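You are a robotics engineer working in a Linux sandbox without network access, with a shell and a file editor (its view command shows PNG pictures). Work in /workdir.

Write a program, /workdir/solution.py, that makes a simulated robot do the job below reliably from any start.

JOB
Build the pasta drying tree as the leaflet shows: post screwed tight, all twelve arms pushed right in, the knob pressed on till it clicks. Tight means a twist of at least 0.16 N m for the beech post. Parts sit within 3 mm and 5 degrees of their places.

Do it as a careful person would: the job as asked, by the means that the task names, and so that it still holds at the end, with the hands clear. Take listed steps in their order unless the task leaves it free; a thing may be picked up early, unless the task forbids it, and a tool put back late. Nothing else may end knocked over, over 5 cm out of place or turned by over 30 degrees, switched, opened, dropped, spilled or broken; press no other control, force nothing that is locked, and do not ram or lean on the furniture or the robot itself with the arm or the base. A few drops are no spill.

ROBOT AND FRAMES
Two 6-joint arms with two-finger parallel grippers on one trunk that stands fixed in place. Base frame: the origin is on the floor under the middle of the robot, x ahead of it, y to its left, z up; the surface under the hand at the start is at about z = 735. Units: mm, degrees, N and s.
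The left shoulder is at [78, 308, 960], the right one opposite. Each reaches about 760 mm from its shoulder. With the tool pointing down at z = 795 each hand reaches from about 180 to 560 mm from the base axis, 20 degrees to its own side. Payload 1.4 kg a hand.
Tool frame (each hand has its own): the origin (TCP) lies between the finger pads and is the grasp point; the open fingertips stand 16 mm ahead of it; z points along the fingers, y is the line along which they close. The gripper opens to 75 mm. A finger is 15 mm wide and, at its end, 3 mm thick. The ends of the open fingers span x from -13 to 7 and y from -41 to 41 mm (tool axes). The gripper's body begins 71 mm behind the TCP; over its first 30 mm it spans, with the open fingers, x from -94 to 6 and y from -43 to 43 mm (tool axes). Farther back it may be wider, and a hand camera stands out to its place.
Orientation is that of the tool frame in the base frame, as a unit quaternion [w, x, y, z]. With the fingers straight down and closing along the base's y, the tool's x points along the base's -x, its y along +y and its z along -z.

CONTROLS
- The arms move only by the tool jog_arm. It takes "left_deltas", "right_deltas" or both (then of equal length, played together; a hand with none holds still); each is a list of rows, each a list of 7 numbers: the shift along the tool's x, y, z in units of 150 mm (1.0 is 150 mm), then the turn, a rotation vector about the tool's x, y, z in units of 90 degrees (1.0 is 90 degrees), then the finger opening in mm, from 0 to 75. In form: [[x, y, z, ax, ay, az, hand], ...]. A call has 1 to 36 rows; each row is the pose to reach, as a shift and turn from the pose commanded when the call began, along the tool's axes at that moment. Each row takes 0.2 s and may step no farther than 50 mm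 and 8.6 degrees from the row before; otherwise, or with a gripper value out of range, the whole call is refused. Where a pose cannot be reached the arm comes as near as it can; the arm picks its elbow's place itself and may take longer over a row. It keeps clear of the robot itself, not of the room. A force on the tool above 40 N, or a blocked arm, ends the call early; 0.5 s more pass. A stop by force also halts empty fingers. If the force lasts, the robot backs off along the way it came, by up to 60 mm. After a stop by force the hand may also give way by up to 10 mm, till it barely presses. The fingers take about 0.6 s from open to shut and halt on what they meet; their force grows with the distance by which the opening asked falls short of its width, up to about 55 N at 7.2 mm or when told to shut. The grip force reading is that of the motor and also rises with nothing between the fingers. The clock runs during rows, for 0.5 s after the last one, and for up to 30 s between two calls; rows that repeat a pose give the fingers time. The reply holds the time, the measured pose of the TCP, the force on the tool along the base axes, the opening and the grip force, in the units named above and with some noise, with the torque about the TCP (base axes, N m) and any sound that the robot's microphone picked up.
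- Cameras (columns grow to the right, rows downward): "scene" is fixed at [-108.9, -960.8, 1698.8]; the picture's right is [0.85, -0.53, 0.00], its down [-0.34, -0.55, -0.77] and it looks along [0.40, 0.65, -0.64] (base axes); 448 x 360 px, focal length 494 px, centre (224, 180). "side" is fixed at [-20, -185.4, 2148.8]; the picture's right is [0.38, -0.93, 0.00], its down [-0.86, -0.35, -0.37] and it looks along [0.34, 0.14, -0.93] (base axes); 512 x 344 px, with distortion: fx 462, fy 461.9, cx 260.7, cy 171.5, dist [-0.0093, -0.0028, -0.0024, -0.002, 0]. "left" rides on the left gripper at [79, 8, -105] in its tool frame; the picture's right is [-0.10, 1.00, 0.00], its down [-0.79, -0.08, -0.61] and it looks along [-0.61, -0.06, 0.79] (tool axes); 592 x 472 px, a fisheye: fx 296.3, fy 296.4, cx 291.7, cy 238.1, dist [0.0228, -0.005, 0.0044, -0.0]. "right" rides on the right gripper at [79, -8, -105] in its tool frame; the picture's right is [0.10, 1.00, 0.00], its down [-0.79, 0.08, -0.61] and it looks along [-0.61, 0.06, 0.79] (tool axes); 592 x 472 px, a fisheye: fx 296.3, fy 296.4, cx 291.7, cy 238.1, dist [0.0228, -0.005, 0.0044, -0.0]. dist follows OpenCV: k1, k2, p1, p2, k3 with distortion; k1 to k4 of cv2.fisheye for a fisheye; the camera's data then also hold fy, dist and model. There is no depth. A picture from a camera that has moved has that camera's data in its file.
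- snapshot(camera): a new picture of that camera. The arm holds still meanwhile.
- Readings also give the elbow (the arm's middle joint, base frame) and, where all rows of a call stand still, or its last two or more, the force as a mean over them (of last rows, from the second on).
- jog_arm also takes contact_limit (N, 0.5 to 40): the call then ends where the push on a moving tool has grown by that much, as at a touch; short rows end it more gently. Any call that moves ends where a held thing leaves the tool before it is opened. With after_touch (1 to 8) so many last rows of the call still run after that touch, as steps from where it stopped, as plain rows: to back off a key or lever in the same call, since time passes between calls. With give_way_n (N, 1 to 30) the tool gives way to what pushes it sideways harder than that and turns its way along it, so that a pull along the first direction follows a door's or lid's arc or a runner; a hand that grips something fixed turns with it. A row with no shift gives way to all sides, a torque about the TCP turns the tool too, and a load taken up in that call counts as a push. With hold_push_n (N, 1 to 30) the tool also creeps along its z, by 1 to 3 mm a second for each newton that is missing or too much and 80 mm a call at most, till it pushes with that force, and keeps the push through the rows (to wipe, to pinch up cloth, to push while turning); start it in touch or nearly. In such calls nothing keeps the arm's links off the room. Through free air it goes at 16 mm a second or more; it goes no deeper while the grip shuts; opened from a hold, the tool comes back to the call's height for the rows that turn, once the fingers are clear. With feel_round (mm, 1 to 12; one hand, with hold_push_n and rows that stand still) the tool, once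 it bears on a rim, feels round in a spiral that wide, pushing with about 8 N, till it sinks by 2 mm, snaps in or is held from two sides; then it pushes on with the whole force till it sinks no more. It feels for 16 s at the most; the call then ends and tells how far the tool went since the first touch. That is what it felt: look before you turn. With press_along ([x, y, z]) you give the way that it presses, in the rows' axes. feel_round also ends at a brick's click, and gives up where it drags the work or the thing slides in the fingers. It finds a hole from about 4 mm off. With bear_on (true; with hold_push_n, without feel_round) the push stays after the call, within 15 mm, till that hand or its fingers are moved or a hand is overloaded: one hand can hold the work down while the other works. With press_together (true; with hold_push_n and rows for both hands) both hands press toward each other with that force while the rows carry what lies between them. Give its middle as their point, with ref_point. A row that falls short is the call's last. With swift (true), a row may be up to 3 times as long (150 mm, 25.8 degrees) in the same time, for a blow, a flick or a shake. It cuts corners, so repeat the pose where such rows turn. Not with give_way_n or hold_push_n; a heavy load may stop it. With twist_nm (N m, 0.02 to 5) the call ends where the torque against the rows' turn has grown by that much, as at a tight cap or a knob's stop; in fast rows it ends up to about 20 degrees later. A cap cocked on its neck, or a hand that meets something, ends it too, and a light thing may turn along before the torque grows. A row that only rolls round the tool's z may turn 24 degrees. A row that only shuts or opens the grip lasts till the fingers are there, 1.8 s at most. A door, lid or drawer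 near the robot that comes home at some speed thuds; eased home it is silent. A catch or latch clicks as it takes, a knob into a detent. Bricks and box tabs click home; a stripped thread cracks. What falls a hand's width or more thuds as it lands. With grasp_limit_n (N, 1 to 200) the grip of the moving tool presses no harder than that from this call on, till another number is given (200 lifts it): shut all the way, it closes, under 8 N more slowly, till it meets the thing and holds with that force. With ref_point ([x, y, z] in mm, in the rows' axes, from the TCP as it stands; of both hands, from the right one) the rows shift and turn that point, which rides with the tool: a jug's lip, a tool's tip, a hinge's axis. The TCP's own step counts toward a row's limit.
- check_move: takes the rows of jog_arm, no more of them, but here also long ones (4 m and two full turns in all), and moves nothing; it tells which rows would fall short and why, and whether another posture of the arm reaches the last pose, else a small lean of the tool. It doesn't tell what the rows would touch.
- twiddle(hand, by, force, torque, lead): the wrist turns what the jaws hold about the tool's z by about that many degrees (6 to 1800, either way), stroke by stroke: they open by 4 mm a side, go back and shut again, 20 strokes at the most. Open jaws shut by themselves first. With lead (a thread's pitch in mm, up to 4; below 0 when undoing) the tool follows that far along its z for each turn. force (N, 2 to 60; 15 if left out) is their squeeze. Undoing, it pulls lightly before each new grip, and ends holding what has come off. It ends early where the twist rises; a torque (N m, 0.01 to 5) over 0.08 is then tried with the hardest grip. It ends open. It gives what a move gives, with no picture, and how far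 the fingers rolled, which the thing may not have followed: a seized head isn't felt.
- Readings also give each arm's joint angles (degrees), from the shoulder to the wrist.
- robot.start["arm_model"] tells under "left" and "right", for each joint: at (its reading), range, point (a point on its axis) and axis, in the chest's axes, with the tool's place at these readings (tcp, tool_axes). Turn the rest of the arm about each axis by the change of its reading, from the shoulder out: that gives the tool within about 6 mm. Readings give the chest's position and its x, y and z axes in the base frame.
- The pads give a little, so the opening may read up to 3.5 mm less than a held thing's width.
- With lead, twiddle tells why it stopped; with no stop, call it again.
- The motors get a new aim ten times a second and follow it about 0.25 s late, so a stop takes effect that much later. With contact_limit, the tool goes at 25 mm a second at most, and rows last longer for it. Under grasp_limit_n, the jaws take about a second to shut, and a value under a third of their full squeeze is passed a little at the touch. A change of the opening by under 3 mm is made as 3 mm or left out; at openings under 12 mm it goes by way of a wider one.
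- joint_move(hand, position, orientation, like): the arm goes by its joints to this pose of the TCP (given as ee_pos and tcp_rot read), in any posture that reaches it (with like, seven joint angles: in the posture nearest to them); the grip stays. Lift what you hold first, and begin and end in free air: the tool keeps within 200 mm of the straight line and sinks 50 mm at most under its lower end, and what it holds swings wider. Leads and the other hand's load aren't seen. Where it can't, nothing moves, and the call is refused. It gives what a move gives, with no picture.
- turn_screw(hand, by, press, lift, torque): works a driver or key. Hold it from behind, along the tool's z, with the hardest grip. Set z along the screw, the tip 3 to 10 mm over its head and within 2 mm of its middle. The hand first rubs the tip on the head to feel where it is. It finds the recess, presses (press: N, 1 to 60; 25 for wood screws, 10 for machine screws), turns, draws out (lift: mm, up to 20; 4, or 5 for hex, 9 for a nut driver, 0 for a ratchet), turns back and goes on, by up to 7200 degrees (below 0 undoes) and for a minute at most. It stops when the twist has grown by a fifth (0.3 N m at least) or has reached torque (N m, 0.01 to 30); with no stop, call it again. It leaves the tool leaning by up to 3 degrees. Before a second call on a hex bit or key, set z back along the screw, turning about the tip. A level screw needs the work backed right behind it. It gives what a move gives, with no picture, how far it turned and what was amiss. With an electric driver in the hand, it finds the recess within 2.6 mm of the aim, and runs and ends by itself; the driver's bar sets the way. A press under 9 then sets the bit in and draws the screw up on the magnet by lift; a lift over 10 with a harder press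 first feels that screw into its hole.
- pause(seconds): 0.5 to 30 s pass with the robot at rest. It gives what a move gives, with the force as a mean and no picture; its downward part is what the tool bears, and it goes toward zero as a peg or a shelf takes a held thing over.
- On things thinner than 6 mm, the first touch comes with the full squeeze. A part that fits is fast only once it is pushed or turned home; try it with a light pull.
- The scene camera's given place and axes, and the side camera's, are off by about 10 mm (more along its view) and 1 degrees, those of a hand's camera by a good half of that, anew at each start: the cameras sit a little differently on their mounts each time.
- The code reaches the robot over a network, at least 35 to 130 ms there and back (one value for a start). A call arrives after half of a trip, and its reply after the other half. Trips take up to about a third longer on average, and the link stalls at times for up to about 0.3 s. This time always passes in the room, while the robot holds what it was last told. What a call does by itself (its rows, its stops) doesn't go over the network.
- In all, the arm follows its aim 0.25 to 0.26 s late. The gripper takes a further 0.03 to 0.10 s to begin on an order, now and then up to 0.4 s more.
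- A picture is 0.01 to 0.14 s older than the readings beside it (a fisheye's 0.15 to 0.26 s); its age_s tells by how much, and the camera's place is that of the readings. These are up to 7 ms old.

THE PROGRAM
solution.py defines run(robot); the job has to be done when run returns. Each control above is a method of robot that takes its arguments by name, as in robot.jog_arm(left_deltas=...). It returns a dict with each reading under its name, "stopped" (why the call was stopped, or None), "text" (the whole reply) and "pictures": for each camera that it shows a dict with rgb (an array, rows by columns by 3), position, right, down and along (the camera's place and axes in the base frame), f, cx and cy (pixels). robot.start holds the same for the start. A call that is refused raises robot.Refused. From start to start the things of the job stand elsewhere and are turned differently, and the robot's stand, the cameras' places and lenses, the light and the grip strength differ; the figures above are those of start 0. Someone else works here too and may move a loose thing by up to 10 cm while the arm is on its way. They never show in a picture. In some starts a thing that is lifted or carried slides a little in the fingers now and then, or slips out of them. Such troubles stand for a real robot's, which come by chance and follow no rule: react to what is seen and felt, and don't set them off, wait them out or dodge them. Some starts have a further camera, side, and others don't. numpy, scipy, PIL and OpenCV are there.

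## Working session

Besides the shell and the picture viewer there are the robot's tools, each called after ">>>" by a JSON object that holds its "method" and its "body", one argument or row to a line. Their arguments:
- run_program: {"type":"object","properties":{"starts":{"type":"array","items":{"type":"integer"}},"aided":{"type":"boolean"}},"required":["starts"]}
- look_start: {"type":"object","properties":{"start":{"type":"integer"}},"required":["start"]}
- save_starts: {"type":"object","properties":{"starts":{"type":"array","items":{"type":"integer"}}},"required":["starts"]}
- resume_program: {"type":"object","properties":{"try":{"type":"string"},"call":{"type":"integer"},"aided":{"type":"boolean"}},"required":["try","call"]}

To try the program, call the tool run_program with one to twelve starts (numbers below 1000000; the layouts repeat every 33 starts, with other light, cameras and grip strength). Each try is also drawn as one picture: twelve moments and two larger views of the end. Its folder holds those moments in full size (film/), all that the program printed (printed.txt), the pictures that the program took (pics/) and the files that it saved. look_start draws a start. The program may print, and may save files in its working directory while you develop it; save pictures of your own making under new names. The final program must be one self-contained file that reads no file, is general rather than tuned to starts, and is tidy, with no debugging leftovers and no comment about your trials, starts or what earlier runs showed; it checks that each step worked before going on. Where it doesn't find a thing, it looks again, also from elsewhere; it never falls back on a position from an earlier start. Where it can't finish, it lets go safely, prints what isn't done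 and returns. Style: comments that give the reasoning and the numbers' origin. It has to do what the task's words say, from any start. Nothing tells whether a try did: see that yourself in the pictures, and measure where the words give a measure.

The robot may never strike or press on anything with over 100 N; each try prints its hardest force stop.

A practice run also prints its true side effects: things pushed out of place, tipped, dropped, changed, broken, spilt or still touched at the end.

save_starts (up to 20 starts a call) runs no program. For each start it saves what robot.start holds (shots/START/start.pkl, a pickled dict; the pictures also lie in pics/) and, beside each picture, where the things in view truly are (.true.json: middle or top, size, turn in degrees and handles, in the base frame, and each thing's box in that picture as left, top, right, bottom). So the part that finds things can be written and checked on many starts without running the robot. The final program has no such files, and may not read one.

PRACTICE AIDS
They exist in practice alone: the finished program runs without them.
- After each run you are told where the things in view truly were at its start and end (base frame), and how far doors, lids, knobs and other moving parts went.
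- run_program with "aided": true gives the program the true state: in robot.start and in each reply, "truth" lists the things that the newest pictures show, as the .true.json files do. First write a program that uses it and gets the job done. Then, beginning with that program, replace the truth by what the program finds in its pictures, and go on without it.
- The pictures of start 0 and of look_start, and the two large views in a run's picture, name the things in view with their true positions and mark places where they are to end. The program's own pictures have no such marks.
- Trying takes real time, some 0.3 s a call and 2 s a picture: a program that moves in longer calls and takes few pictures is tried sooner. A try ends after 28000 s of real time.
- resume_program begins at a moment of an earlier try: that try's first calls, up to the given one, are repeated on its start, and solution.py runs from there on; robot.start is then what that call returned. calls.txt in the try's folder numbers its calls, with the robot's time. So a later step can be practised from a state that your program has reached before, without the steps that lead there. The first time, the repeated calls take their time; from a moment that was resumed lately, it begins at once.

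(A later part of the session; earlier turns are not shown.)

>>> {"method": "run_program", "body": {
  "starts": [3,9,11,2,4,12],
  "aided": true
}}

```text
start 3: the program ran to its end; ended at 635 s after 384 calls; force stops 0; side effects: none; picture: runs/016_start3/film.png
truly, at the start (base frame, mm): marble foot middle [465.0, -9.0, 752.0], turned -140.0 degrees; dowel arm middle [556.0, 458.0, 757.0], turned -24.0 degrees; dowel arm middle [541.0, 423.0, 757.0], turned -24.0 degrees; dowel arm middle [525.0, 388.0, 757.0], turned -24.0 degrees; dowel arm middle [510.0, 354.0, 757.0], turned -24.0 degrees; dowel arm middle [494.0, 319.0, 757.0], turned -24.0 degrees; dowel arm middle [479.0, 284.0, 757.0], turned -24.0 degrees; dowel arm middle [346.0, -201.0, 757.0], turned -10.0 degrees; dowel arm middle [339.0, -239.0, 757.0], turned -10.0 degrees; dowel arm middle [333.0, -276.0, 757.0], turned -10.0 degrees; dowel arm middle [326.0, -313.0, 757.0], turned -10.0 degrees; dowel arm middle [320.0, -351.0, 757.0], turned -10.0 degrees; dowel arm middle [313.0, -388.0, 757.0], turned -10.0 degrees; beech post middle [336.0, 72.0, 757.0], turned 96.0 degrees; red top knob middle [259.0, -54.0, 751.0], turned -123.0 degrees; post holder middle [222.0, 207.0, 746.0], turned -98.0 degrees
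truly, at the end (base frame, mm): marble foot middle [387.0, 34.0, 752.0], turned -21.0 degrees; dowel arm middle [362.0, 109.0, 977.0], turned -72.0 degrees; dowel arm middle [404.0, 111.0, 952.0], turned -103.0 degrees; dowel arm middle [440.0, 93.0, 928.0], turned -133.0 degrees; dowel arm middle [461.0, 63.0, 904.0], turned -159.0 degrees; dowel arm middle [465.0, 18.0, 880.0], turned 168.0 degrees; dowel arm middle [448.0, -17.0, 856.0], turned 140.0 degrees; dowel arm middle [325.0, 84.0, 856.0], turned 142.0 degrees; dowel arm middle [308.0, 46.0, 880.0], turned 172.0 degrees; dowel arm middle [312.0, 8.0, 904.0], turned -161.0 degrees; dowel arm middle [334.0, -25.0, 928.0], turned -132.0 degrees; dowel arm middle [372.0, -44.0, 952.0], turned -101.0 degrees; dowel arm middle [411.0, -42.0, 977.0], turned -73.0 degrees; beech post middle [387.0, 34.0, 884.0], turned 139.0 degrees; red top knob middle [387.0, 34.0, 1022.0], turned 141.0 degrees; arm holder middle [330.0, -293.0, 746.0], turned -100.0 degrees
The tree is built.

start 9: the program ran to its end; ended at 529 s after 306 calls; force stops 0; side effects: none; picture: runs/016_start9/film.png
truly, at the start (base frame, mm): marble foot middle [627.0, 13.0, 752.0], turned -5.0 degrees; dowel arm middle [502.0, 352.0, 757.0], turned 7.0 degrees; dowel arm middle [507.0, 314.0, 757.0], turned 7.0 degrees; dowel arm middle [512.0, 276.0, 757.0], turned 7.0 degrees; dowel arm middle [517.0, 239.0, 757.0], turned 7.0 degrees; dowel arm middle [522.0, 201.0, 757.0], turned 7.0 degrees; dowel arm middle [529.0, 164.0, 757.0], turned 7.0 degrees; dowel arm middle [485.0, -284.0, 757.0], turned -11.0 degrees; dowel arm middle [478.0, -321.0, 757.0], turned -11.0 degrees; dowel arm middle [471.0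, -358.0, 757.0], turned -11.0 degrees; dowel arm middle [463.0, -395.0, 757.0], turned -11.0 degrees; dowel arm middle [456.0, -433.0, 757.0], turned -11.0 degrees; dowel arm middle [448.0, -470.0, 757.0], turned -11.0 degrees; beech post middle [461.0, 110.0, 757.0], turned 46.0 degrees; red top knob middle [397.0, -198.0, 751.0], turned 49.0 degrees; arm holder middle [467.0, -377.0, 746.0], turned -101.0 degrees
truly, at the end (base frame, mm): marble foot middle [385.0, -41.0, 752.0], turned 3.0 degrees; dowel arm middle [359.0, 34.0, 977.0], turned -71.0 degrees; dowel arm middle [402.0, 37.0, 952.0], turned -103.0 degrees; dowel arm middle [439.0, 18.0, 928.0], turned -133.0 degrees; dowel arm middle [459.0, -13.0, 904.0], turned -159.0 degrees; dowel arm middle [462.0, -59.0, 880.0], turned 167.0 degrees; dowel arm middle [443.0, -95.0, 856.0], turned 137.0 degrees; dowel arm middle [324.0, 11.0, 856.0], turned -40.0 degrees; dowel arm middle [306.0, -28.0, 880.0], turned -8.0 degrees; dowel arm middle [309.0, -66.0, 904.0], turned 18.0 degrees; dowel arm middle [332.0, -100.0, 928.0], turned 48.0 degrees; dowel arm middle [370.0, -119.0, 952.0], turned 79.0 degrees; dowel arm middle [410.0, -116.0, 977.0], turned 108.0 degrees; beech post middle [385.0, -41.0, 884.0], turned 139.0 degrees; red top knob middle [385.0, -41.0, 1022.0], turned 15.0 degrees; arm holder middle [467.0, -376.0, 746.0], turned -101.0 degrees
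The tree is built.

start 11: the program ran to its end; ended at 639 s after 366 calls; force stops 0; side effects: none; picture: runs/016_start11/film.png
truly, at the start (base frame, mm): marble foot middle [486.0, 90.0, 752.0], turned -95.0 degrees; dowel arm middle [286.0, 463.0, 757.0], turned -6.0 degrees; dowel arm middle [282.0, 426.0, 757.0], turned -6.0 degrees; dowel arm middle [278.0, 388.0, 757.0], turned -6.0 degrees; dowel arm middle [274.0, 350.0, 757.0], turned -6.0 degrees; dowel arm middle [270.0, 312.0, 757.0], turned -6.0 degrees; dowel arm middle [266.0, 274.0, 757.0], turned -6.0 degrees; dowel arm middle [415.0, -204.0, 757.0], turned -15.0 degrees; dowel arm middle [405.0, -240.0, 757.0], turned -15.0 degrees; dowel arm middle [395.0, -277.0, 757.0], turned -15.0 degrees; dowel arm middle [386.0, -314.0, 757.0], turned -15.0 degrees; dowel arm middle [376.0, -350.0, 757.0], turned -15.0 degrees; dowel arm middle [366.0, -387.0, 757.0], turned -15.0 degrees; beech post middle [249.0, 94.0, 766.0], turned -54.0 degrees; red top knob middle [273.0, -101.0, 751.0], turned -137.0 degrees; post holder middle [237.0, 162.0, 746.0], turned -100.0 degrees
truly, at the end (base frame, mm): marble foot middle [386.0, 41.0, 752.0], turned -67.0 degrees; dowel arm middle [444.0, -13.0, 856.0], turned 137.0 degrees; dowel arm middle [363.0, 117.0, 977.0], turned 107.0 degrees; dowel arm middle [407.0, 118.0, 952.0], turned 74.0 degrees; dowel arm middle [442.0, 98.0, 928.0], turned 45.0 degrees; dowel arm middle [461.0, 67.0, 904.0], turned 19.0 degrees; dowel arm middle [463.0, 23.0, 880.0], turned -14.0 degrees; dowel arm middle [327.0, 96.0, 856.0], turned -42.0 degrees; dowel arm middle [308.0, 57.0, 880.0], turned -11.0 degrees; dowel arm middle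 [309.0, 20.0, 904.0], turned 16.0 degrees; dowel arm middle [331.0, -16.0, 928.0], turned 46.0 degrees; dowel arm middle [368.0, -36.0, 952.0], turned 77.0 degrees; dowel arm middle [409.0, -34.0, 977.0], turned 107.0 degrees; beech post middle [386.0, 41.0, 884.0], turned -43.0 degrees; red top knob middle [386.0, 41.0, 1022.0], turned -107.0 degrees; arm holder middle [276.0, 367.0, 746.0], turned -96.0 degrees
The tree is built.

start 2: the program ran to its end; ended at 767 s after 467 calls; force stops 0; side effects: pt arm3 is still touched; pt arm9 is still touched; picture: runs/016_start2/film.png
truly, at the start (base frame, mm): marble foot middle [415.0, -137.0, 752.0], turned -5.0 degrees; dowel arm middle [554.0, 330.0, 757.0], turned -13.0 degrees; dowel arm middle [545.0, 293.0, 757.0], turned -13.0 degrees; dowel arm middle [537.0, 256.0, 757.0], turned -13.0 degrees; dowel arm middle [528.0, 219.0, 757.0], turned -13.0 degrees; dowel arm middle [519.0, 182.0, 757.0], turned -13.0 degrees; dowel arm middle [512.0, 144.0, 757.0], turned -14.0 degrees; dowel arm middle [390.0, -299.0, 757.0], turned 14.0 degrees; dowel arm middle [399.0, -336.0, 757.0], turned 14.0 degrees; dowel arm middle [409.0, -373.0, 757.0], turned 14.0 degrees; dowel arm middle [418.0, -410.0, 757.0], turned 14.0 degrees; dowel arm middle [427.0, -447.0, 757.0], turned 14.0 degrees; dowel arm middle [436.0, -484.0, 757.0], turned 14.0 degrees; beech post middle [422.0, 88.0, 757.0], turned -170.0 degrees; red top knob middle [246.0, -135.0, 757.0], turned -82.0 degrees; arm holder middle [413.0, -391.0, 746.0], turned -76.0 degrees
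truly, at the end (base frame, mm): marble foot middle [344.0, -30.0, 752.0], turned 136.0 degrees; dowel arm middle [555.0, 331.0, 757.0], turned -14.0 degrees; dowel arm middle [546.0, 294.0, 757.0], turned -13.0 degrees; dowel arm middle [336.0, 50.0, 907.0], turned -84.0 degrees; dowel arm middle [254.0, 44.0, 741.0], turned -148.0 degrees; dowel arm middle [380.0, 42.0, 880.0], turned -117.0 degrees; dowel arm middle [409.0, 16.0, 856.0], turned -145.0 degrees; dowel arm middle [278.0, -73.0, 856.0], turned 33.0 degrees; dowel arm middle [310.0, -101.0, 880.0], turned 64.0 degrees; dowel arm middle [352.0, -139.0, 906.0], turned 97.0 degrees; dowel arm middle [418.0, -410.0, 757.0], turned 14.0 degrees; dowel arm middle [427.0, -447.0, 757.0], turned 14.0 degrees; dowel arm middle [436.0, -484.0, 757.0], turned 14.0 degrees; beech post middle [344.0, -30.0, 884.0], turned 35.0 degrees; red top knob middle [282.0, -459.0, 757.0], turned 103.0 degrees; post holder middle [341.0, 124.0, 746.0], turned -103.0 degrees
Trouble: the knob is not where it was.
Trouble: the post slipped out of the right hand.
Trouble: an arm does not go right in.
Trouble: the dowel is not where it was.
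Trouble: the dowel is not where it was.
Trouble: the dowel is not where it was.
Trouble: the left hand missed the dowel.
Trouble: an arm does not go right in.

start 4: the program ran to its end; ended at 1065 s after 697 calls; force stops 0; side effects: none; picture: runs/016_start4/film.png
truly, at the start (base frame, mm): marble foot middle [468.0, 10.0, 752.0], turned -9.0 degrees; dowel arm middle [527.0, 436.0, 757.0], turned 5.0 degrees; dowel arm middle [530.0, 399.0, 757.0], turned 5.0 degrees; dowel arm middle [534.0, 361.0, 757.0], turned 5.0 degrees; dowel arm middle [537.0, 323.0, 757.0], turned 5.0 degrees; dowel arm middle [541.0, 285.0, 757.0], turned 5.0 degrees; dowel arm middle [546.0, 247.0, 757.0], turned 5.0 degrees; dowel arm middle [594.0, -166.0, 757.0], turned -7.0 degrees; dowel arm middle [589.0, -203.0, 757.0], turned -7.0 degrees; dowel arm middle [585.0, -241.0, 757.0], turned -7.0 degrees; dowel arm middle [580.0, -279.0, 757.0], turned -7.0 degrees; dowel arm middle [575.0, -316.0, 757.0], turned -7.0 degrees; dowel arm middle [570.0, -354.0, 757.0], turned -7.0 degrees; beech post middle [485.0, 180.0, 757.0], turned 36.0 degrees; red top knob middle [438.0, -146.0, 751.0], turned 141.0 degrees; arm holder middle [535.0, 342.0, 746.0], turned -85.0 degrees
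truly, at the end (base frame, mm): marble foot middle [387.0, 45.0, 752.0], turned 51.0 degrees; dowel arm middle [526.0, 436.0, 757.0], turned 6.0 degrees; dowel arm middle [530.0, 398.0, 757.0], turned 6.0 degrees; dowel arm middle [530.0, -46.0, 741.0], turned -128.0 degrees; dowel arm middle [354.0, 66.0, 765.0], turned -79.0 degrees; dowel arm middle [418.0, 118.0, 880.0], turned -114.0 degrees; dowel arm middle [450.0, 93.0, 856.0], turned -144.0 degrees; dowel arm middle [324.0, -3.0, 856.0], turned 37.0 degrees; dowel arm middle [357.0, -29.0, 880.0], turned 68.0 degrees; dowel arm middle [361.0, -326.0, 741.0], turned -90.0 degrees; dowel arm middle [580.0, -278.0, 757.0], turned -8.0 degrees; dowel arm middle [575.0, -315.0, 757.0], turned -8.0 degrees; dowel arm middle [570.0, -353.0, 757.0], turned -8.0 degrees; beech post middle [387.0, 45.0, 884.0], turned -141.0 degrees; red top knob middle [421.0, -242.0, 757.0], turned 112.0 degrees; arm holder middle [535.0, 340.0, 746.0], turned -84.0 degrees
Trouble: an arm does not go right in.
Trouble: an arm does not go right in.
Trouble: an arm does not go right in.
Trouble: an arm does not go right in.
Trouble: an arm does not go right in.
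Trouble: an arm does not go right in.
Not done: 8 arms are not in; the knob is not on.

start 12: the program ran to its end; ended at 541 s after 321 calls; force stops 0; side effects: none; picture: runs/016_start12/film.png
truly, at the start (base frame, mm): marble foot middle [563.0, -10.0, 752.0], turned -20.0 degrees; dowel arm middle [548.0, 406.0, 757.0], turned -6.0 degrees; dowel arm middle [544.0, 368.0, 757.0], turned -6.0 degrees; dowel arm middle [540.0, 331.0, 757.0], turned -6.0 degrees; dowel arm middle [535.0, 293.0, 757.0], turned -6.0 degrees; dowel arm middle [531.0, 255.0, 757.0], turned -6.0 degrees; dowel arm middle [527.0, 217.0, 757.0], turned -6.0 degrees; dowel arm middle [449.0, -144.0, 757.0], turned -2.0 degrees; dowel arm middle [448.0, -182.0, 757.0], turned -2.0 degrees; dowel arm middle [447.0, -220.0, 757.0], turned -2.0 degrees; dowel arm middle [445.0, -258.0, 757.0], turned -2.0 degrees; dowel arm middle [444.0, -296.0, 757.0], turned -2.0 degrees; dowel arm middle [442.0, -334.0, 757.0], turned -2.0 degrees; beech post middle [495.0, 147.0, 763.0], turned -56.0 degrees; red top knob middle [363.0, -36.0, 751.0], turned 12.0 degrees; arm holder middle [446.0, -239.0, 746.0], turned -92.0 degrees
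truly, at the end (base frame, mm): marble foot middle [384.0, 51.0, 752.0], turned 28.0 degrees; dowel arm middle [361.0, 126.0, 977.0], turned -73.0 degrees; dowel arm middle [405.0, 128.0, 952.0], turned -105.0 degrees; dowel arm middle [439.0, 108.0, 928.0], turned -134.0 degrees; dowel arm middle [459.0, 77.0, 904.0], turned -160.0 degrees; dowel arm middle [461.0, 32.0, 880.0], turned 166.0 degrees; dowel arm middle [444.0, -2.0, 856.0], turned 139.0 degrees; dowel arm middle [324.0, 103.0, 856.0], turned -41.0 degrees; dowel arm middle [306.0, 65.0, 880.0], turned -10.0 degrees; dowel arm middle [308.0, 28.0, 904.0], turned 17.0 degrees; dowel arm middle [329.0, -7.0, 928.0], turned 46.0 degrees; dowel arm middle [366.0, -27.0, 952.0], turned 77.0 degrees; dowel arm middle [408.0, -25.0, 977.0], turned 107.0 degrees; beech post middle [384.0, 51.0, 884.0], turned -43.0 degrees; red top knob middle [384.0, 51.0, 1022.0], turned 35.0 degrees; arm holder middle [446.0, -237.0, 746.0], turned -92.0 degrees
The tree is built.
```

```bash
cd /workdir && for s in 3 9 11 12 2 4; do echo == $s; grep -E "depths|level done|Mishap:|left in" runs/016_start$s/dbg.txt | sed -E 's/ +/ /g; s/\[ /[/g' | awk '/depths/{printf "%s,%s ", $3,$4; next} /left in/{printf " L(%.2f %s) ", $5+0, $NF; next} {print $0}' | cut -c1-260 | head -12; done
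```

```text
== 3
[14.95,16.31] [19.73,19.55] [19.81,20.49]  L(0.88 -15.46])  L(0.92 -15.59]) [155] level done [387.51 32.52 759.04] 18.46
[15.67,16.84] [18.22,20.12] [19.3,19.56]  L(0.90 -16.19])  L(0.79 -15.65]) [197] level done [388.91 30.48 759.61] 17.82
[13.69,15.71] [16.94,21.2 [19.17,18.92]  L(0.94 -16.92])  L(0.88 -14.27]) [238] level done [389.34 31.74 759.79] 17.76
[13.46,16.36] [19.41,19.98] [19.66,20.09]  L(0.95 -16.97])  L(0.94 -16.87]) [282] level done [389.76 30.19 759.9 ] 18.15
[13.71,16.66] [16.72,22.4 [18.91,19.52]  L(0.95 -16.17])  L(0.90 -15.95]) [324] level done [388.19 31.94 759.78] 17.49
[14.63,16.25] [17.36,21.95]  L(0.93 -16.95])  L(0.96 -14.85]) [360] level done [387.31 33.35 759.98] 47.69
== 9
[16.54,18.42] [18.97,21.85] [22.21,21.37]  L(0.87 -17.13])  L(0.91 -15.04]) [146] level done [384.48 -35.57 758.78] 18.06
[16.93,17.36] [19.7,20.07] [21.04,20.91]  L(0.88 -16.19])  L(0.82 -18.63]) [175] level done [383.48 -40.34 758.71] 17.74
[14.87,16.79] [17.59,20.01] [19.69,19.83]  L(0.92 -17.83])  L(0.84 ]) [202] level done [384.35 -39.55 758.58] 17.07
[16.06,17.1 [18.3,20.09] [20.38,20.39]  L(0.83 -18.54])  L(0.91 -16.95]) [231] level done [385.43 -40.62 758.63] 17.8
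[14.08,17.6 [18.17,20.42] [20.78,21.21]  L(0.93 -16.19])  L(0.92 -16.41]) [257] level done [384.37 -40.49 758.58] 17.79
[15.09,17.44] [17.5,21.39]  L(0.91 -15.95])  L(0.90 -17.14]) [281] level done [384.87 -40.47 758.25] 47.75
== 11
[18.24,18.31] [20.46,21.1 [21.27,21.87]  L(0.83 -16.06])  L(0.93 -17.06]) [134] level done [378.41 43.41 758.4 ] 18.24
[15.44,16.89] [18.12,22.39] [19.78,20.79]  L(0.90 -16.34])  L(0.84 -16.38]) [173] level done [381.08 42.33 758.93] 18.17
[12.96,17.03] [15.43,22.66] [21.37,20.07]  L(0.93 -17.55])  L(0.88 -17.15]) [213] level done [381.6 43.17 758.91] 17.84
[2.29,16.83] [14.98,17.89] [18.19,21.19] [19.4,20.19]  L(0.95 -16.12])  L(0.91 -17.69]) [261] level done [384.33 40.86 759.21] 17.08
[17.5,16.52] [20.18,20.65] [19.67,20.58]  L(0.96 -16.09])  L(0.88 -15.97]) [301] level done [385. 40.06 759.25] 16.06
[17.39,16.68] [19.61,21.42]  L(0.94 -17.71])  L(0.94 -18.15]) [337] level done [385.36 38.4 759.2 ] 46.34
== 12
[16.77,19.4 [19.19,22.84] [21.73,22.75]  L(0.90 -15.98])  L(0.93 -15.89]) [155] level done [377.92 46.68 757.61] 18.6
[17.29,17.42] [20.09,20.19] [20.84,20.98]  L(0.88 ])  L(0.91 -17.49]) [183] level done [380.73 46.18 757.83] 17.94
[16.75,17.26] [19.52,20.34] [21.42,21.08]  L(0.88 -18.15])  L(0.84 -17.33]) [210] level done [382.95 47.96 758.24] 17.56
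[17.02,16.54] [20.28,20. [21.31,20.3  L(0.91 -17.53])  L(0.91 -18.74]) [238] level done [385.33 49.37 758.3 ] 18.4
[17.4,17. [20.55,20.25] [21.2,21.76]  L(0.95 -16.75])  L(0.88 -17.42]) [266] level done [384.85 51.26 758.18] 17.14
[16.47,17.64] [19.41,20.47]  L(0.95 -17.56])  L(0.88 -18.92]) [291] level done [385.15 50.31 757.73] 47.61
== 2
<run_path>.Mishap: the knob is not where it was
<run_path>.Mishap: the post slipped out of the right hand
[16.26,17.64] [18.83,20.4 [20.58,21.65]  L(0.88 -16.22])  L(0.90 -16.67]) [189] level done [364.71 -44.92 758.6 ] 17.93
[16.65,2.61] [17.21,1.12] [18.42,15.31] [20.89,18.06] [21.12,20.31]  L(0.81 ])  L(0.84 -16.04]) [239] level done [368.71 -46.34 758.62] 17.5
[-13.66,13.08] [-9.25,13.23] [19.7,16.71] [44.47,20.74] [17.94,14.15] [48.44,18.51] [19.06,7.58] <run_path>.Mishap: an arm does not go right in
<run_path>.Mishap: the dowel is not where it was
<run_path>.Mishap: the dowel is not where it was
<run_path>.Mishap: the dowel is not where it was
<run_path>.Mishap: the left hand missed the dowel
[-3.51,-12.7 [5.9,1.5] [12.84,5.05] [17.01,2.1 [17.,1.19] <run_path>.Mishap: an arm does not go right in
== 4
[18.11,16.81] [20.82,20.36] [21.5,21.1]  L(0.84 -16.43])  L(0.94 -15.63]) [158] level done [404.83 43.98 758.84] 17.74
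[3.84,14.81] [15.72,18.53] [18.18,21.63] [20.69,20.63]  L(0.81 -16.23])  L(0.90 -16.31]) [195] level done [402.09 37.29 759. ] 17.85
[2.51,15.38] [3.84,16.24] [14.12,17.37] [43.18,24.78] [18.04,14.81] [42.95,19.99] [18.71,11.51] [46.76,19.29] <run_path>.Mishap: an arm does not go right in
[18.63,15.61] [45.55,21.42] [18.18,16.08] [46.38,22.65] [17.7,10.08] [47.26,19.01] [18.27,3.94] [18.77,2.78] <run_path>.Mishap: an arm does not go right in
[1.63,0.04] [3.69,15.83] [13.88,16.98] [42.65,24.97] [18.51,17. [43.,24.97] [18.09,16.95] [43.28,25.25] <run_path>.Mishap: an arm does not go right in
[17.94,16.02] [44.51,23.54] [18.65,16.77] [44.76,24.62] [17.99,16.73] [44.31,25.14] [17.96,16.61] [44.36,25.63] [18.13,16.52] [44.42,24.35] <run_path>.Mishap: an arm does not go right in
[17.99,16.43] [44.82,23.96] [17.62,16.81] [44.48,24.14] [18.04,17.03] [44.35,25.42] [18.19,16.86] [45.05,24.97] [17.6,16.96] [44.32,26.6 <run_path>.Mishap: an arm does not go right in
[17.29,16.45] [45.27,25.5 [17.37,16.74] [44.22,26.65] [17.17,16.59] [45.57,25.71] [18.01,16.65] [44.89,25.42] [17.62,16.68] [44.97,24.79] <run_path>.Mishap: an arm does not go right in
```

```bash
cd /workdir && W=230 ./lg.sh 016_start4 196 240 "see . (knob|foot)" | grep -v "see . dowel.*share=\(1.00\|0.9\)[^h]*$" | sed -E 's/marbl[^ ]* //; s/ red t.*//' | head -110
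```

```text
[196] play l rows=12 t=380.4 at [471.8 315.7 813.2] lag [0.7 1.6 -0.3 0.2 -0.4 0.4] F [-0.7 0.3 1.5] w 28.7 
[196] play r rows=12 t=380.4 at [520. -232.7 812.7] lag [0.6 -1.8 -0.7 -0.2 0.1 -0.3] F [0. -0.5 1.1] w 28.7 
[197] see l dowel n=64 share=0.88 m=1 res=0.09 [0.19 0.18 0.08 0.02 -0.02 0.04 -0.06] off [0.5 1.5 -0.3]
[199] play l rows=7 t=382.6 at [503. 318.7 762.6] lag [1.6 1.7 -0.2 0.1 -0.6 0.4] F [-2. -0.2 1.6] w 28.7 
[199] play r rows=7 t=382.6 at [551.1 -237.7 762.7] lag [1.9 -0.8 -0.9 0.1 -0.3 0.3] F [-2. -0.6 1.3] w 28.7 
[200] play l rows=2 t=383.6 at [506.5 319.6 762.7] lag [-0.2 2.6 -0.5 0.1 -0.2 0.7] F [0.4 -0.4 0.4] w 28.7 
[201] play l rows=2 t=384.7 at [506.5 320.2 762.7] lag [-0.3 1.9 -0.5 0.2 -0.2 0.5] F [0.5 0.8 1.8] w 10.7 {'grasp_limit_n': 200} 
[201] play r rows=2 t=384.7 at [551.9 -238. 762.3] lag [1.1 -0.5 -0.5 0.2 -0.2 -0.] F [-3.1 -0.3 1.4] w 10.7 {'grasp_limit_n': 200} 
[202] play l rows=5 t=386.3 at [506.3 320.2 804.6] lag [0.1 1.9 2.6 0.2 -0.3 0.5] F [-2.1 -0.3 -1.] w 10.7 
[202] play r rows=5 t=386.3 at [552.7 -237.6 803.9] lag [0.4 -0.8 2.9 0.2 -0.3 -0.] F [-0.2 0.2 -1.7] w 10.7 
[203] TRUTH dowel[537,322,798,6,0] dowel[421,115,881,-104,6] dowel[456,95,856,-134,2] dowel[347,-20,856,47,2] dowel[383,-39,881,76,7] dowel[586,-239,798,-7,0] beech[402,38,884,-132,0]
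[203] see l dowel n=57 share=0.93 m=2 res=0.12 [1.03 0.36 -0.34 -0.01 0.08 0.12 -0.04] held off [0.1 1.8 0.8]
[204] see r dowel n=52 share=0.87 m=0 res=0.16 [0.14 -0.1 0.6 0.02 0.13 -0. 0.04] held off [0.6 -3.1 -0.2]
[205] play l rows=12 t=389.6 at [348.4 200.9 910.] lag [-1.4 1.4 0.2 0.1 -0.1 -0.3] F [0.3 0.8 0.9] w 10.7 
[205] play r rows=12 t=389.6 at [455.4 -131.9 908.1] lag [-1. 1. 1.3 0.2 -0. 0.6] F [1. 0.7 0.2] w 10.7 
[206] TRUTH dowel[359,172,904,-72,14] dowel[421,115,881,-104,6] dowel[456,95,856,-134,2] dowel[347,-20,856,47,2] dowel[383,-39,881,76,7] dowel[447,-96,902,107,14] beech[402,38,884,-132,0]
[206] see l tree n=122 share=0.96 m=4 res=0.23 [0.38 -2.13 1.02 -0.04 -0.17 -0.52 -0.12] off [-0.2 -2.8 1.]
[206] see l dowel n=57 share=0.74 m=1 res=0.13 [0.12 0.14 -0.02 -0.01 -0. 0.05 0.02] held off [-0.7 -0. -0.1]
[206] tip left [3.1 0.38 45.31]
[207] see r tree n=96 share=0.96 m=3 res=0.22 [-1.59 1.55 -0.16 0. 0.08 0.38 0.02] off [-1.6 0. -0.1]
[207] see r dowel n=52 share=0.89 m=0 res=0.13 [-0.08 -0.06 0.25 0.09 0.03 0.04 0.04] held off [0.2 -3.2 0.6]
[207] tip right [5.11 1.31 46.52]
[208] play l rows=5 t=391.3 at [354.8 172.6 911.6] lag [2.5 -0.4 1.1 -0. -0.1 0.4] F [-2.2 0.8 -0.1] w 10.7 
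[208] play r rows=5 t=391.3 at [441.5 -99.7 912.4] lag [1.6 0.1 1.5 -0. -0.3 -0.2] F [0.1 0.6 -1.4] w 10.7 
[209] TRUTH dowel[365,143,905,-73,14] dowel[421,115,881,-104,6] dowel[456,95,856,-134,2] dowel[347,-20,856,47,2] dowel[383,-39,881,76,7] dowel[432,-64,906,109,14] beech[402,38,884,-132,0]
[209] see l tree n=131 share=0.93 m=1 res=0.21 [0.41 -0.41 0.55 0.02 -0.02 -0.14 -0.08] off [0.1 -1.5 0.5]
[209] see l dowel n=56 share=0.62 m=0 res=0.10 [0.13 0.09 0.06 0.05 0.01 0.03 -0.] held off [-0.3 0.1 0.8]
[209] tip left [0.77 4.25 15.59]
[210] TRUTH dowel[365,143,906,-73,14] dowel[421,115,881,-104,6] dowel[456,95,856,-134,2] dowel[347,-20,856,47,2] dowel[383,-39,881,76,7] dowel[432,-64,906,109,14] beech[402,38,884,-132,0]
[210] see r tree n=112 share=0.97 m=3 res=0.23 [-0.78 0.82 -0.02 -0.01 -0.08 0.13 0.07] off [-1.1 -0.3 -0.]
[210] see r dowel n=47 share=0.76 m=4 res=0.08 [0.19 -0.61 0.03 -0.03 -0.01 0.09 0.15] held off [0.6 -3.3 0.9]
[210] tip right [-1.05 -3.04 11.59]
[211] play l rows=4 t=392.9 at [361.5 162.8 912.7] lag [2. -0.4 0.8 -0.1 -0.2 0.1] F [-1.8 1.3 -0.7] w 10.7 
[211] play r rows=4 t=392.9 at [441.7 -92.8 913.2] lag [1. 0.3 0.8 -0.1 -0.2 -0.3] F [3.2 0.3 0.3] w 10.7 
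[212] play r rows=2 t=393.9 at [441.2 -92. 912.3] lag [0.8 0.5 0.7 -0.1 -0.2 -0.3] F [2.8 0.7 -0.3] w 10.7 
[213] play l rows=2 t=394.8 at [360.5 163.1 912.5] lag [1.6 -0.4 1.4 -0.2 -0.2 -0.1] F [2.7 -1.2 1.2] w 10.7 
[213] CHECKPOINT lined2
[214] play l rows=5 t=396.4 at [360.6 158.5 913.6] lag [4.5 -6.5 3.5 -1.7 -1. -0.7] F [2.4 0.6 -0.2] w 10.7 
[214] play r rows=5 t=396.4 at [438.8 -84.8 912.7] lag [-1.7 3.9 1.4 1.2 0.5 0.5] F [1.9 -0.1 -0.1] w 10.7 
[215] play l rows=21 t=401.2 at [361.2 156. 912.6] lag [9.6 -13.6 9.7 -3.5 -2.7 -1.5] F [-2.3 5.7 -2.8] w 10.7 
[215] play r rows=21 t=401.2 at [435.3 -76.1 914.7] lag [-1. 2.1 1.7 0.6 0.3 0.4] F [-3. -1.3 -3.4] w 10.7 
[216] play l rows=3 t=402.4 at [359.9 155.6 908.] lag [6.9 -13.4 5.1 -3.1 -1.5 -1.3] F [-5.7 6.8 -0.1] w 10.7 
[216] play r rows=3 t=402.4 at [434.2 -73.6 912.3] lag [0.2 2.8 -0.1 0.3 0.1 -0.1] F [3. -1.9 3.5] w 10.7 
[216] depths [2.51 15.38]
[217] play l rows=5 t=403.9 at [356.2 173.9 913.6] lag [0.7 -0.3 -0.4 -0.1 -0.1 -0.4] F [1.4 -1.6 0.9] w 10.7 
[218] play l rows=3 t=405.1 at [348.4 202.2 909.5] lag [-0.5 0. 0.7 0.1 0.1 -0.4] F [1.8 -1.5 -0.9] w 10.7 
[219] TRUTH dowel[358,172,907,-75,16] dowel[419,114,881,-103,5] dowel[455,95,856,-133,2] dowel[347,-22,856,48,2] dowel[384,-41,881,78,5] dowel[425,-38,907,108,15] beech[401,37,884,-131,0]
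[219] see l tree n=120 share=0.94 m=2 res=0.17 [-0.6 -0.55 0.35 0.11 -0.02 -0.05 -0.1] off [0.1 -0.8 0.3]
[219] see l dowel n=58 share=0.46 m=29 res=0.18 [0.17 0.92 -1.31 -1.73 -0.56 -0.46 0.] held off [1.5 2. -6.7]
[219] see l dowel n=62 share=0.52 m=2 res=0.21 [1.91 -2.22 -3.8 -1.91 -0.6 -0.47 -0.03] held off [3.3 -1.1 -9.4]
[219] see l dowel n=64 share=0.66 m=2 res=0.31 [4.01 -0.67 -14.45 2.38 0.82 0.59 0.05] held off [4.1 -0. -14.2]
[219] tip left [3.35 -0.64 46.08]
[220] play l rows=5 t=406.8 at [355.2 170.2 912.2] lag [2.1 -0.7 1.2 0.2 -0.4 0.2] F [-1.5 1.2 -0.5] w 10.7 
[221] TRUTH dowel[365,140,909,-75,15] dowel[419,114,881,-103,5] dowel[455,95,856,-133,2] dowel[347,-22,856,48,2] dowel[384,-41,881,78,5] dowel[425,-38,907,108,15] beech[401,37,884,-131,0]
[221] see l tree n=135 share=0.91 m=2 res=0.20 [-0.22 -0.91 0.29 0.01 0. -0.4 -0.11] off [-0.1 -1.6 0.4]
[221] see l dowel n=58 share=0.17 m=3 res=0.05 [-0.1 0.16 0.68 -0.35 -0.11 -0.09 0.07] held off [0.4 0.9 -2.5]
[221] see l dowel n=63 share=0.62 m=35 res=0.38 [-8.61 18.5 12.55 -1.46 -0.43 -0.34 0.] held off [-7.8 19.3 7.8]
[221] see l dowel n=64 share=0.61 m=7 res=0.31 [-10.2 19.17 18.3 -3.39 -0.97 -0.81 -0.04] held off [-8.8 20.1 11.]
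[221] tip left [0.36 3.28 13.78]
[222] play l rows=3 t=408.1 at [360.1 161.9 913.8] lag [2.9 -0.7 0.5 0.1 -0.5 0.5] F [-1.8 1.8 -0.7] w 10.7 
[222] CHECKPOINT lined2
[223] play r rows=2 t=409.1 at [433.5 -73.3 912.4] lag [-2.8 7.3 1.9 1.8 0.6 0.7] F [3.5 -3.7 1.] w 10.7 
[224] play l rows=5 t=410.7 at [360.4 157.7 913.4] lag [4.7 -6.7 4. -1.5 -1.3 -0.5] F [-1.6 1.6 0.] w 10.7 
[225] play l rows=22 t=415.6 at [361. 155.4 913.5] lag [9.8 -14.1 9.7 -3.6 -2.7 -1.6] F [1.5 4.2 -1.8] w 10.7 
[226] play l rows=3 t=416.8 at [361.1 153.6 908.7] lag [5.6 -12.5 4.9 -3. -1.4 -1.4] F [-3.8 7.4 -0.1] w 10.7 
[226] play r rows=3 t=416.8 at [433.2 -73.9 911.8] lag [-0.4 1.7 0.4 0.4 0.2 0.] F [-0.2 -1.1 -0.3] w 10.7 
[226] depths [3.84 16.24]
[227] play l rows=5 t=418.3 at [357.1 171.8 913.5] lag [-0.1 0.8 0.1 -0.1 0.1 -0.4] F [2.5 -1.6 0.3] w 10.7 
[228] play l rows=3 t=419.5 at [348.7 201. 911.2] lag [-0.5 0.4 -0.5 0. 0.1 -0.3] F [2.2 0.3 -0.3] w 10.7 
[229] TRUTH dowel[357,171,912,-78,24] dowel[419,114,881,-104,3] dowel[455,95,856,-133,2] dowel[347,-22,856,48,2] dowel[386,-41,880,79,2] dowel[425,-38,906,108,15] beech[401,37,884,-131,0]
[229] see l tree n=125 share=0.87 m=1 res=0.18 [0.58 -0.31 0.05 0.12 -0.07 -0.29 -0.] off [0.4 -1.7 0.2]
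[229] see l dowel n=57 share=0.33 m=8 res=0.39 [0.63 -0.84 -0.42 -1.21 -0.38 -0.33 -0.1] held off [2.6 -0.5 -8.7]
[229] see l dowel n=62 share=0.59 m=3 res=0.27 [1.38 -2.35 -1.87 -5.68 -1.73 -1.47 -0.01] held off [4.9 -1.9 -16.2]
[229] see l dowel n=64 share=0.60 m=1 res=0.15 [3.61 -2.32 -10.32 -2.45 -0.75 -0.62 0.02] held off [5.9 -1.9 -20.3]
[229] tip left [1.89 0.9 45.68]
[230] play l rows=5 t=421.3 at [356.8 169.8 911.8] lag [2.5 -0.3 0.8 0. -0.3 0.3] F [-2. 0.8 -0.2] w 10.7 
[231] TRUTH dowel[365,141,913,-79,24] dowel[419,114,881,-104,3] dowel[455,95,856,-133,2] dowel[347,-22,856,48,2] dowel[386,-41,880,79,2] dowel[425,-38,906,108,15] beech[401,37,884,-131,0]
[231] see l tree n=135 share=0.85 m=1 res=0.16 [-0.17 -0.27 -0.01 0.06 0.05 -0.36 -0.01] off [0.2 -2.2 0.2]
[231] see l dowel n=58 share=0.30 m=11 res=0.24 [0.27 0.38 -0.56 -1.65 -0.48 -0.42 -0.01] held off [2.6 -0.5 -10.]
[231] see l dowel n=63 share=0.50 m=3 res=0.18 [1.55 -2.79 -2.29 -5.78 -1.67 -1.46 0.01] held off [5.3 -3.6 -17.3]
[231] see l dowel n=52 share=0.56 m=16 res=0.12 [-13.28 8.98 41.87 -12.04 -3.69 -3.11 0.06] held off [-7.1 7.4 18.4]
[231] tip left [1.12 3.57 13.71]
[232] play l rows=3 t=422.6 at [362.9 161.2 913.6] lag [2.1 -0.2 0.9 0. -0.6 0.3] F [-1.9 0.4 -0.8] w 10.7 
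[232] CHECKPOINT lined2
[233] play r rows=2 t=423.6 at [432.5 -73.9 912.2] lag [-2.6 6.6 2. 1.9 0.5 0.7] F [2. -2.3 -1.4] w 10.7 
[234] play l rows=5 t=425.2 at [364.3 153.2 915.2] lag [2.3 -2.8 2.5 -0.7 -0.7 -0.1] F [-2. 1.1 -1.2] w 10.7 
[235] play l rows=23 t=430.3 at [365.3 148.1 917.7] lag [4.8 -3.5 4. -1.1 -1.3 -0.1] F [-0.8 0.3 -1.3] w 10.7 
[236] play l rows=3 t=431.5 at [364.9 143.5 912.3] lag [3.3 -3. 1.5 -0.6 -0.6 0.1] F [-2.5 3.1 -0.2] w 10.7 
[236] play r rows=3 t=431.5 at [432.1 -74.2 911.9] lag [-0.2 0.6 0.1 0.3 0.2 -0.1] F [-1.8 -0.4 -0.7] w 10.7 
[236] depths [14.12 17.37]
[237] play l rows=5 t=433.1 at [371.2 114.9 926.3] lag [10.9 -4.6 8. -1.5 -2.7 0.5] F [-1.7 1.6 -1.6] w 10.7 
[237] play r rows=5 t=433.1 at [430.5 -67.1 914.4] lag [-9. 22. 8.7 6.1 1.6 3.1] F [3.4 -6.2 2.] w 10.7 
[237] depths [43.18 24.78]
[238] play l rows=3 t=434.2 at [367.4 129.5 917.4] lag [4.1 4.4 0.4 0.6 -0.5 1.7] F [-0.5 -1.6 1.7] w 10.7 
[238] play r rows=3 t=434.2 at [428.5 -71.3 912.2] lag [1.4 4. 2. 1.3 -0.2 0.3] F [2.2 -1.3 0.9] w 10.7 
[239] play l rows=6 t=436.0 at [352.4 195.9 913.5] lag [-0.7 0.2 0.5 0. 0.1 -0.2] F [2.1 -1.1 0.3] w 10.7 
[239] play r rows=6 t=436.0 at [447.8 -129.2 912.2] lag [0.7 0.1 -0.4 0.1 0. -0.] F [-2.5 -0.4 0.6] w 10.7 
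[240] play l rows=3 t=437.2 at [350.1 200.6 910.4] lag [0.2 0.3 0.6 -0. -0.1 -0.2] F [2.9 -1.6 1.6] w 10.7 
[240] play r rows=3 t=437.2 at [450.5 -133.5 909.9] lag [-0.6 -0.5 -1. 0.1 0.2 0.] F [-0.7 -0.7 0.1] w 10.7 
```

```bash
cd /workdir && cat replay.py; ls runs/016_start4/pics | sed -n 1,400p | grep png | awk 'NR>60 && NR<100' | tr '\n' ' '; grep -c . runs/016_start4/calls.txt; sed -n 205,210p runs/016_start4/calls.txt | cut -c1-150
```

```text
"""replay.py rundir [exp=..] [ck=..]: runs the current sources on a try's recorded replies (draws the fits into v/)"""
import sys,json,glob,subprocess,os,numpy as np,cv2
from PIL import Image
def load(d,extra=()):
    f=f'/tmp/dev_sol{os.getpid()}.py'
    subprocess.run(['python3','/workdir/build.py','out='+f,*extra],check=True)
    g={'__name__':'sol'}; exec(compile(open(f).read(),f,'exec'),g); return g
class Done(BaseException): pass
class Fake:
    class Refused(Exception): pass
    def __init__(s,d,first=0):
        s.L=[json.loads(l) for l in open(d+'/calls.jsonl')]; s.P={}
        for f in sorted(glob.glob(d+'/pics/*t.json')): s.P.setdefault(tuple(json.load(open(f))['position']),[]).append(f[:-5]+'.png')
        s.start=s.L[0]['r']; s.L=[l for l in s.L[1:] if l['n']>first]
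    def __getattr__(s,name):
        if name.startswith('__'): raise AttributeError(name)
        def call(**kw):
            if not s.L or s.L[0]['name']!=name: raise Done(f'{name} vs {s.L[0]["name"] if s.L else None}')
            r=s.L.pop(0)['r']
            for c,p in r.get('pictures',{}).items():
                fs=s.P[tuple(p['position'])]; p['rgb']=np.array(Image.open(fs.pop(0) if len(fs)>1 else fs[0]).convert('RGB'))
            return r
        return call
def drawer(g,tag=''):
    D={}
    def draw(v,t,uv,fits):
        n=getattr(v,'n',None) or g['DBG']['n']; v.n=n
        if n not in D: D[n]=cv2.resize(v.rgb.astype(np.uint8),None,fx=2,fy=2,interpolation=cv2.INTER_CUBIC)
        for q,f in zip(uv,fits): cv2.circle(D[n],tuple((q*2+.5).round().astype(int)),1,(0,60,255) if f else (255,0,255),-1)
    g['DBG']['draw']=draw
    return lambda:[Image.fromarray(im).save(f'/workdir/v/r{tag}{n}.png') for n,im in D.items()]
if __name__=='__main__':
    d=os.path.abspath(glob.glob(sys.argv[1])[0]); g=load(d,sys.argv[2:]); os.makedirs('/tmp/rp',exist_ok=True); os.chdir('/tmp/rp'); save=drawer(g)
    try: g['run'](Fake(d,g.get('FIRST_CALL',0)))
    except Done as e: print('replay ended:',e)
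    save()
193_left.png 194_right.png 198_left.png 199_right.png 201_left.png 202_right.png 205_left.png 206_right.png 214_left.png 216_left.png 229_left.png 230_right.png 233_left.png 234_right.png 239_left.png 240_right.png 242_left.png 243_right.png 245_left.png 246_right.png 256_left.png 258_left.png 266_left.png 268_left.png 279_left.png 280_right.png 282_left.png 283_right.png 293_left.png 294_right.png 296_left.png 297_right.png 309_left.png 310_right.png 312_left.png 313_right.png 315_left.png 316_right.png 318_left.png 697
205 389.6 s jog_arm
206 389.6 s snapshot
207 389.7 s snapshot
208 391.3 s jog_arm
209 391.4 s snapshot
210 391.5 s snapshot
```

```bash
cd /workdir && rm -f v/r*.png v/f_*.png; ls runs/016_start4/ck_* | head -12 | tr '\n' ' '; timeout 500 python3 replay.py runs/016_start4 ck=/workdir/runs/016_start4/ck_195_fit_level2.bin; ls v/r*.png | head -20 | tr '\n' ' '; cat mont.py
```

```text
runs/016_start4/ck_12_erect_post0.bin runs/016_start4/ck_130_fit_level0.bin runs/016_start4/ck_147_lined0.bin runs/016_start4/ck_158_fit_level1.bin runs/016_start4/ck_174_lined1.bin runs/016_start4/ck_183_lined1.bin runs/016_start4/ck_195_fit_level2.bin runs/016_start4/ck_213_lined2.bin runs/016_start4/ck_222_lined2.bin runs/016_start4/ck_232_lined2.bin runs/016_start4/ck_246_lined2.bin runs/016_start4/ck_259_lined2.bin /workdir/runs/016_start4/ck_195_fit_level2.bin 195
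replay ended: snapshot vs jog_arm
v/r197.png v/r198.png import sys
from PIL import Image, ImageDraw
# mont.py out cols scale [crop=l,t,r,b] files...
out,cols,sc=sys.argv[1],int(sys.argv[2]),float(sys.argv[3]); fs=sys.argv[4:]; crop=None
if fs[0].startswith('crop='): crop=tuple(map(int,fs[0][5:].split(','))); fs=fs[1:]
ims=[]
for f in fs:
    im=Image.open(f).convert('RGB')
    if crop: im=im.crop(crop)
    im=im.resize((int(im.width*sc),int(im.height*sc)),Image.BICUBIC); ImageDraw.Draw(im).text((4,4),f.split('/')[-1][:-4]+' '+(f.split('/')[1] if f.count('/')>1 else ''),fill=(255,255,0)); ims.append(im)
w=max(i.width for i in ims); h=max(i.height for i in ims)
W=Image.new('RGB',(w*cols,h*((len(ims)+cols-1)//cols)))
for i,im in enumerate(ims): W.paste(im,((i%cols)*w,(i//cols)*h))
W.save(out)
```

```bash
cd /workdir && python3 - <<'E'
import sys; sys.path.insert(0,'/workdir')
from sub import sub
sub('/workdir/replay.py',"""            if not s.L or s.L[0]['name']!=name: raise Done(f'{name} vs {s.L[0]["name"] if s.L else None}')
            r=s.L.pop(0)['r']
""","""            def sig(n,k): return (n,k.get('camera'),sorted(x for x in k if x!='swift'),[round(v[-1][6]/4) for x,v in sorted(k.items()) if 'deltas' in x])
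            size=lambda k:max([len(v) for x,v in k.items() if 'deltas' in x],default=0)
            small=lambda k:0<size(k)<=3 and 'grasp_limit_n' not in k
            same=lambda l:sig(l['name'],l['kw'])==sig(name,kw) and abs(size(l['kw'])-size(kw))<=max(1,size(kw)//3)
            k=0
            while k<min(4,len(s.L)-1) and not same(s.L[k]) and small(s.L[k]['kw']): k+=1
            if not s.L or not same(s.L[k]):
                if small(kw) and s.__dict__.get('last'): s.G['DBG']['n']-=1; return s.last
                if not s.L or s.L[0]['name']!=name or s.L[0]['kw'].get('camera')!=kw.get('camera'): raise Done(f'{name} vs {s.L[0]["name"] if s.L else None} at {s.L and s.L[0]["n"]}')
                k=0
            del s.L[:k]; s.G['DBG']['n']=s.L[0]['n']; r=s.L.pop(0)['r']
            if name=='jog_arm': s.last=r
""")
sub('/workdir/replay.py',"def __init__(s,d,first=0):","def __init__(s,d,first=0,g=None):\n        s.G=g")
sub('/workdir/replay.py',"g.get('FIRST_CALL',0)))","g.get('FIRST_CALL',0),g))")
E
timeout 500 python3 replay.py runs/016_start4 ck=/workdir/runs/016_start4/ck_195_fit_level2.bin; ls v/r*.png | head -20 | tr '\n' ' '; grep -E "^\[(197|203|206|209)\]" /tmp/rp/dbg.txt | cut -c1-150 | grep -v TRUTH | head; python3 mont.py v/a.png 3 0.9 crop=300,130,900,800 v/r{203,206,209,210,219,229}.png
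```

```text
/workdir/runs/016_start4/ck_195_fit_level2.bin 195
replay ended: snapshot vs jog_arm at 200
v/r197.png v/r198.png [197]   see l fingers n=59 share=0.07 m=10 res=0.63 [-0.28  0.09 -0.57  0.03  0.01 -0.03  0.07] Traceback (most recent call last):
  File "/workdir/mont.py", line 8, in <module>
    im=Image.open(f).convert('RGB')
       ~~~~~~~~~~^^^
    fp = builtins.open(filename, "rb")
FileNotFoundError: [Errno 2] No such file or directory: 'v/r203.png'
```

View /workdir/v/a.png

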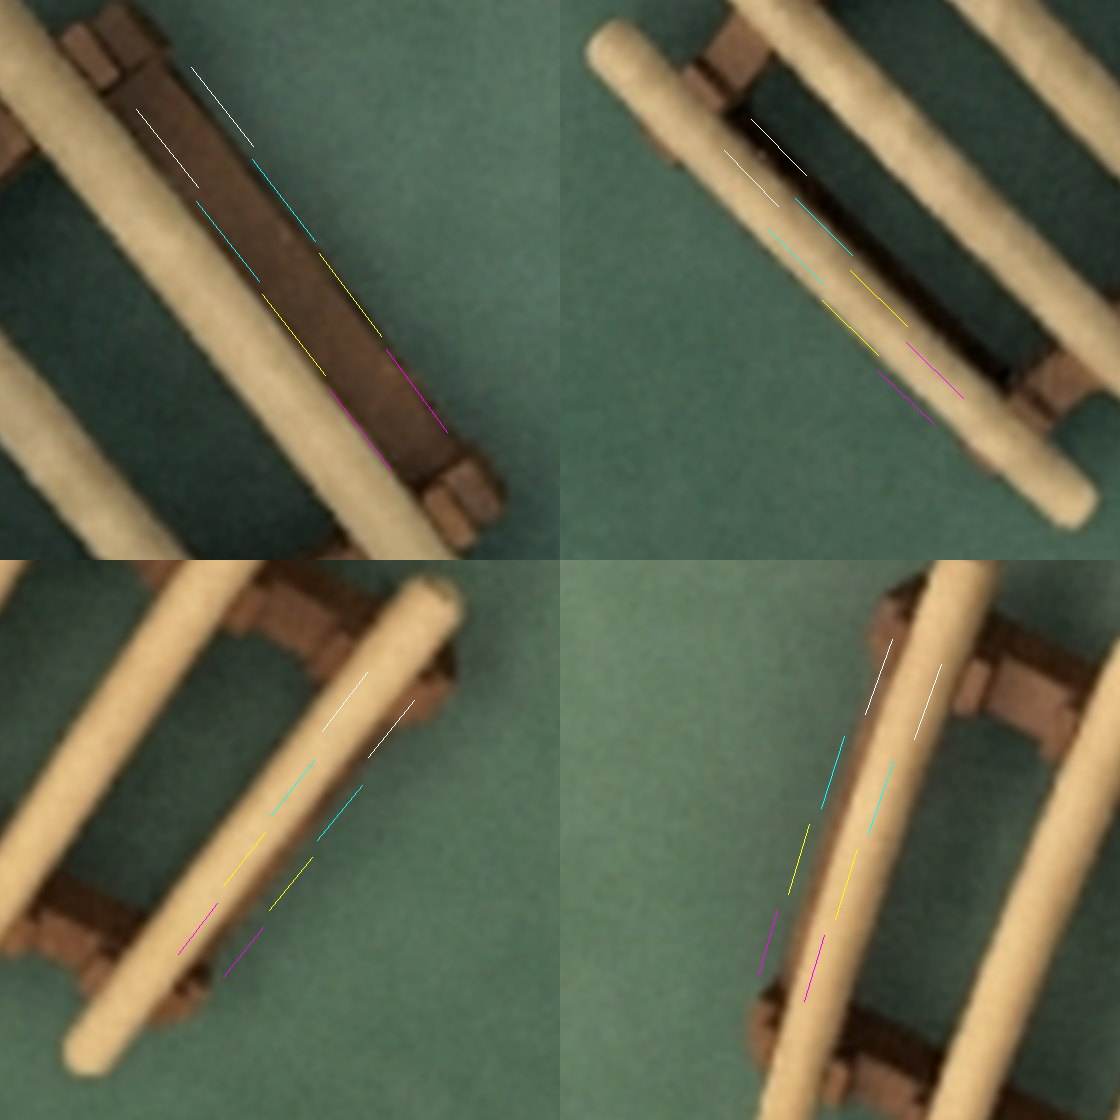

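```bash
cd /workdir && cat > go.py <<'E'
def experiment(job):
    fails = 0
    while job.steps_left() and fails < 4:
        if not job.attempt(job.next_step):
            fails += 1; job.attempt(job.recover, job.survey)
    job.attempt(lambda: job.recover(giving_up=True))
E
rm v/a.png; timeout 500 python3 replay.py runs/016_start4 exp=go.py ck=/workdir/runs/016_start4/ck_195_fit_level2.bin | tail -1; grep -E "^\[(197|203|206|209)\]" /tmp/rp/dbg.txt | cut -c1-150 | grep -v TRUTH | head -5; python3 mont.py v/a.png 3 0.9 crop=300,130,900,800 v/r{203,206,209,210,219,229}.png
```

```text
replay ended: jog_arm vs snapshot at 532
[197]   see l dowel n=69 share=0.99 m=3 res=0.13 [-1.06  1.05 -0.93  0.    0.2   0.3   0.13] off [-0.6  2.2 -1.2]
[197]   see l dowel n=62 share=1.00 m=1 res=0.12 [ 0.13 -0.26  0.05 -0.04 -0.04  0.07  0.09] off [-0.1  1.4 -0.4]
[197]   see l dowel n=68 share=0.97 m=1 res=0.09 [ 0.01 -0.06 -0.06 -0.01 -0.03  0.08  0.08] off [ 0.2  1.5 -0.6]
[197]   see l dowel n=64 share=0.88 m=1 res=0.09 [ 0.19  0.18  0.08  0.02 -0.02  0.04 -0.06] off [ 0.5  1.5 -0.3]
[203]   see l dowel n=57 share=0.93 m=2 res=0.12 [ 1.03  0.36 -0.34 -0.01  0.08  0.12 -0.04] held off [0.1 1.8 0.8]
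```

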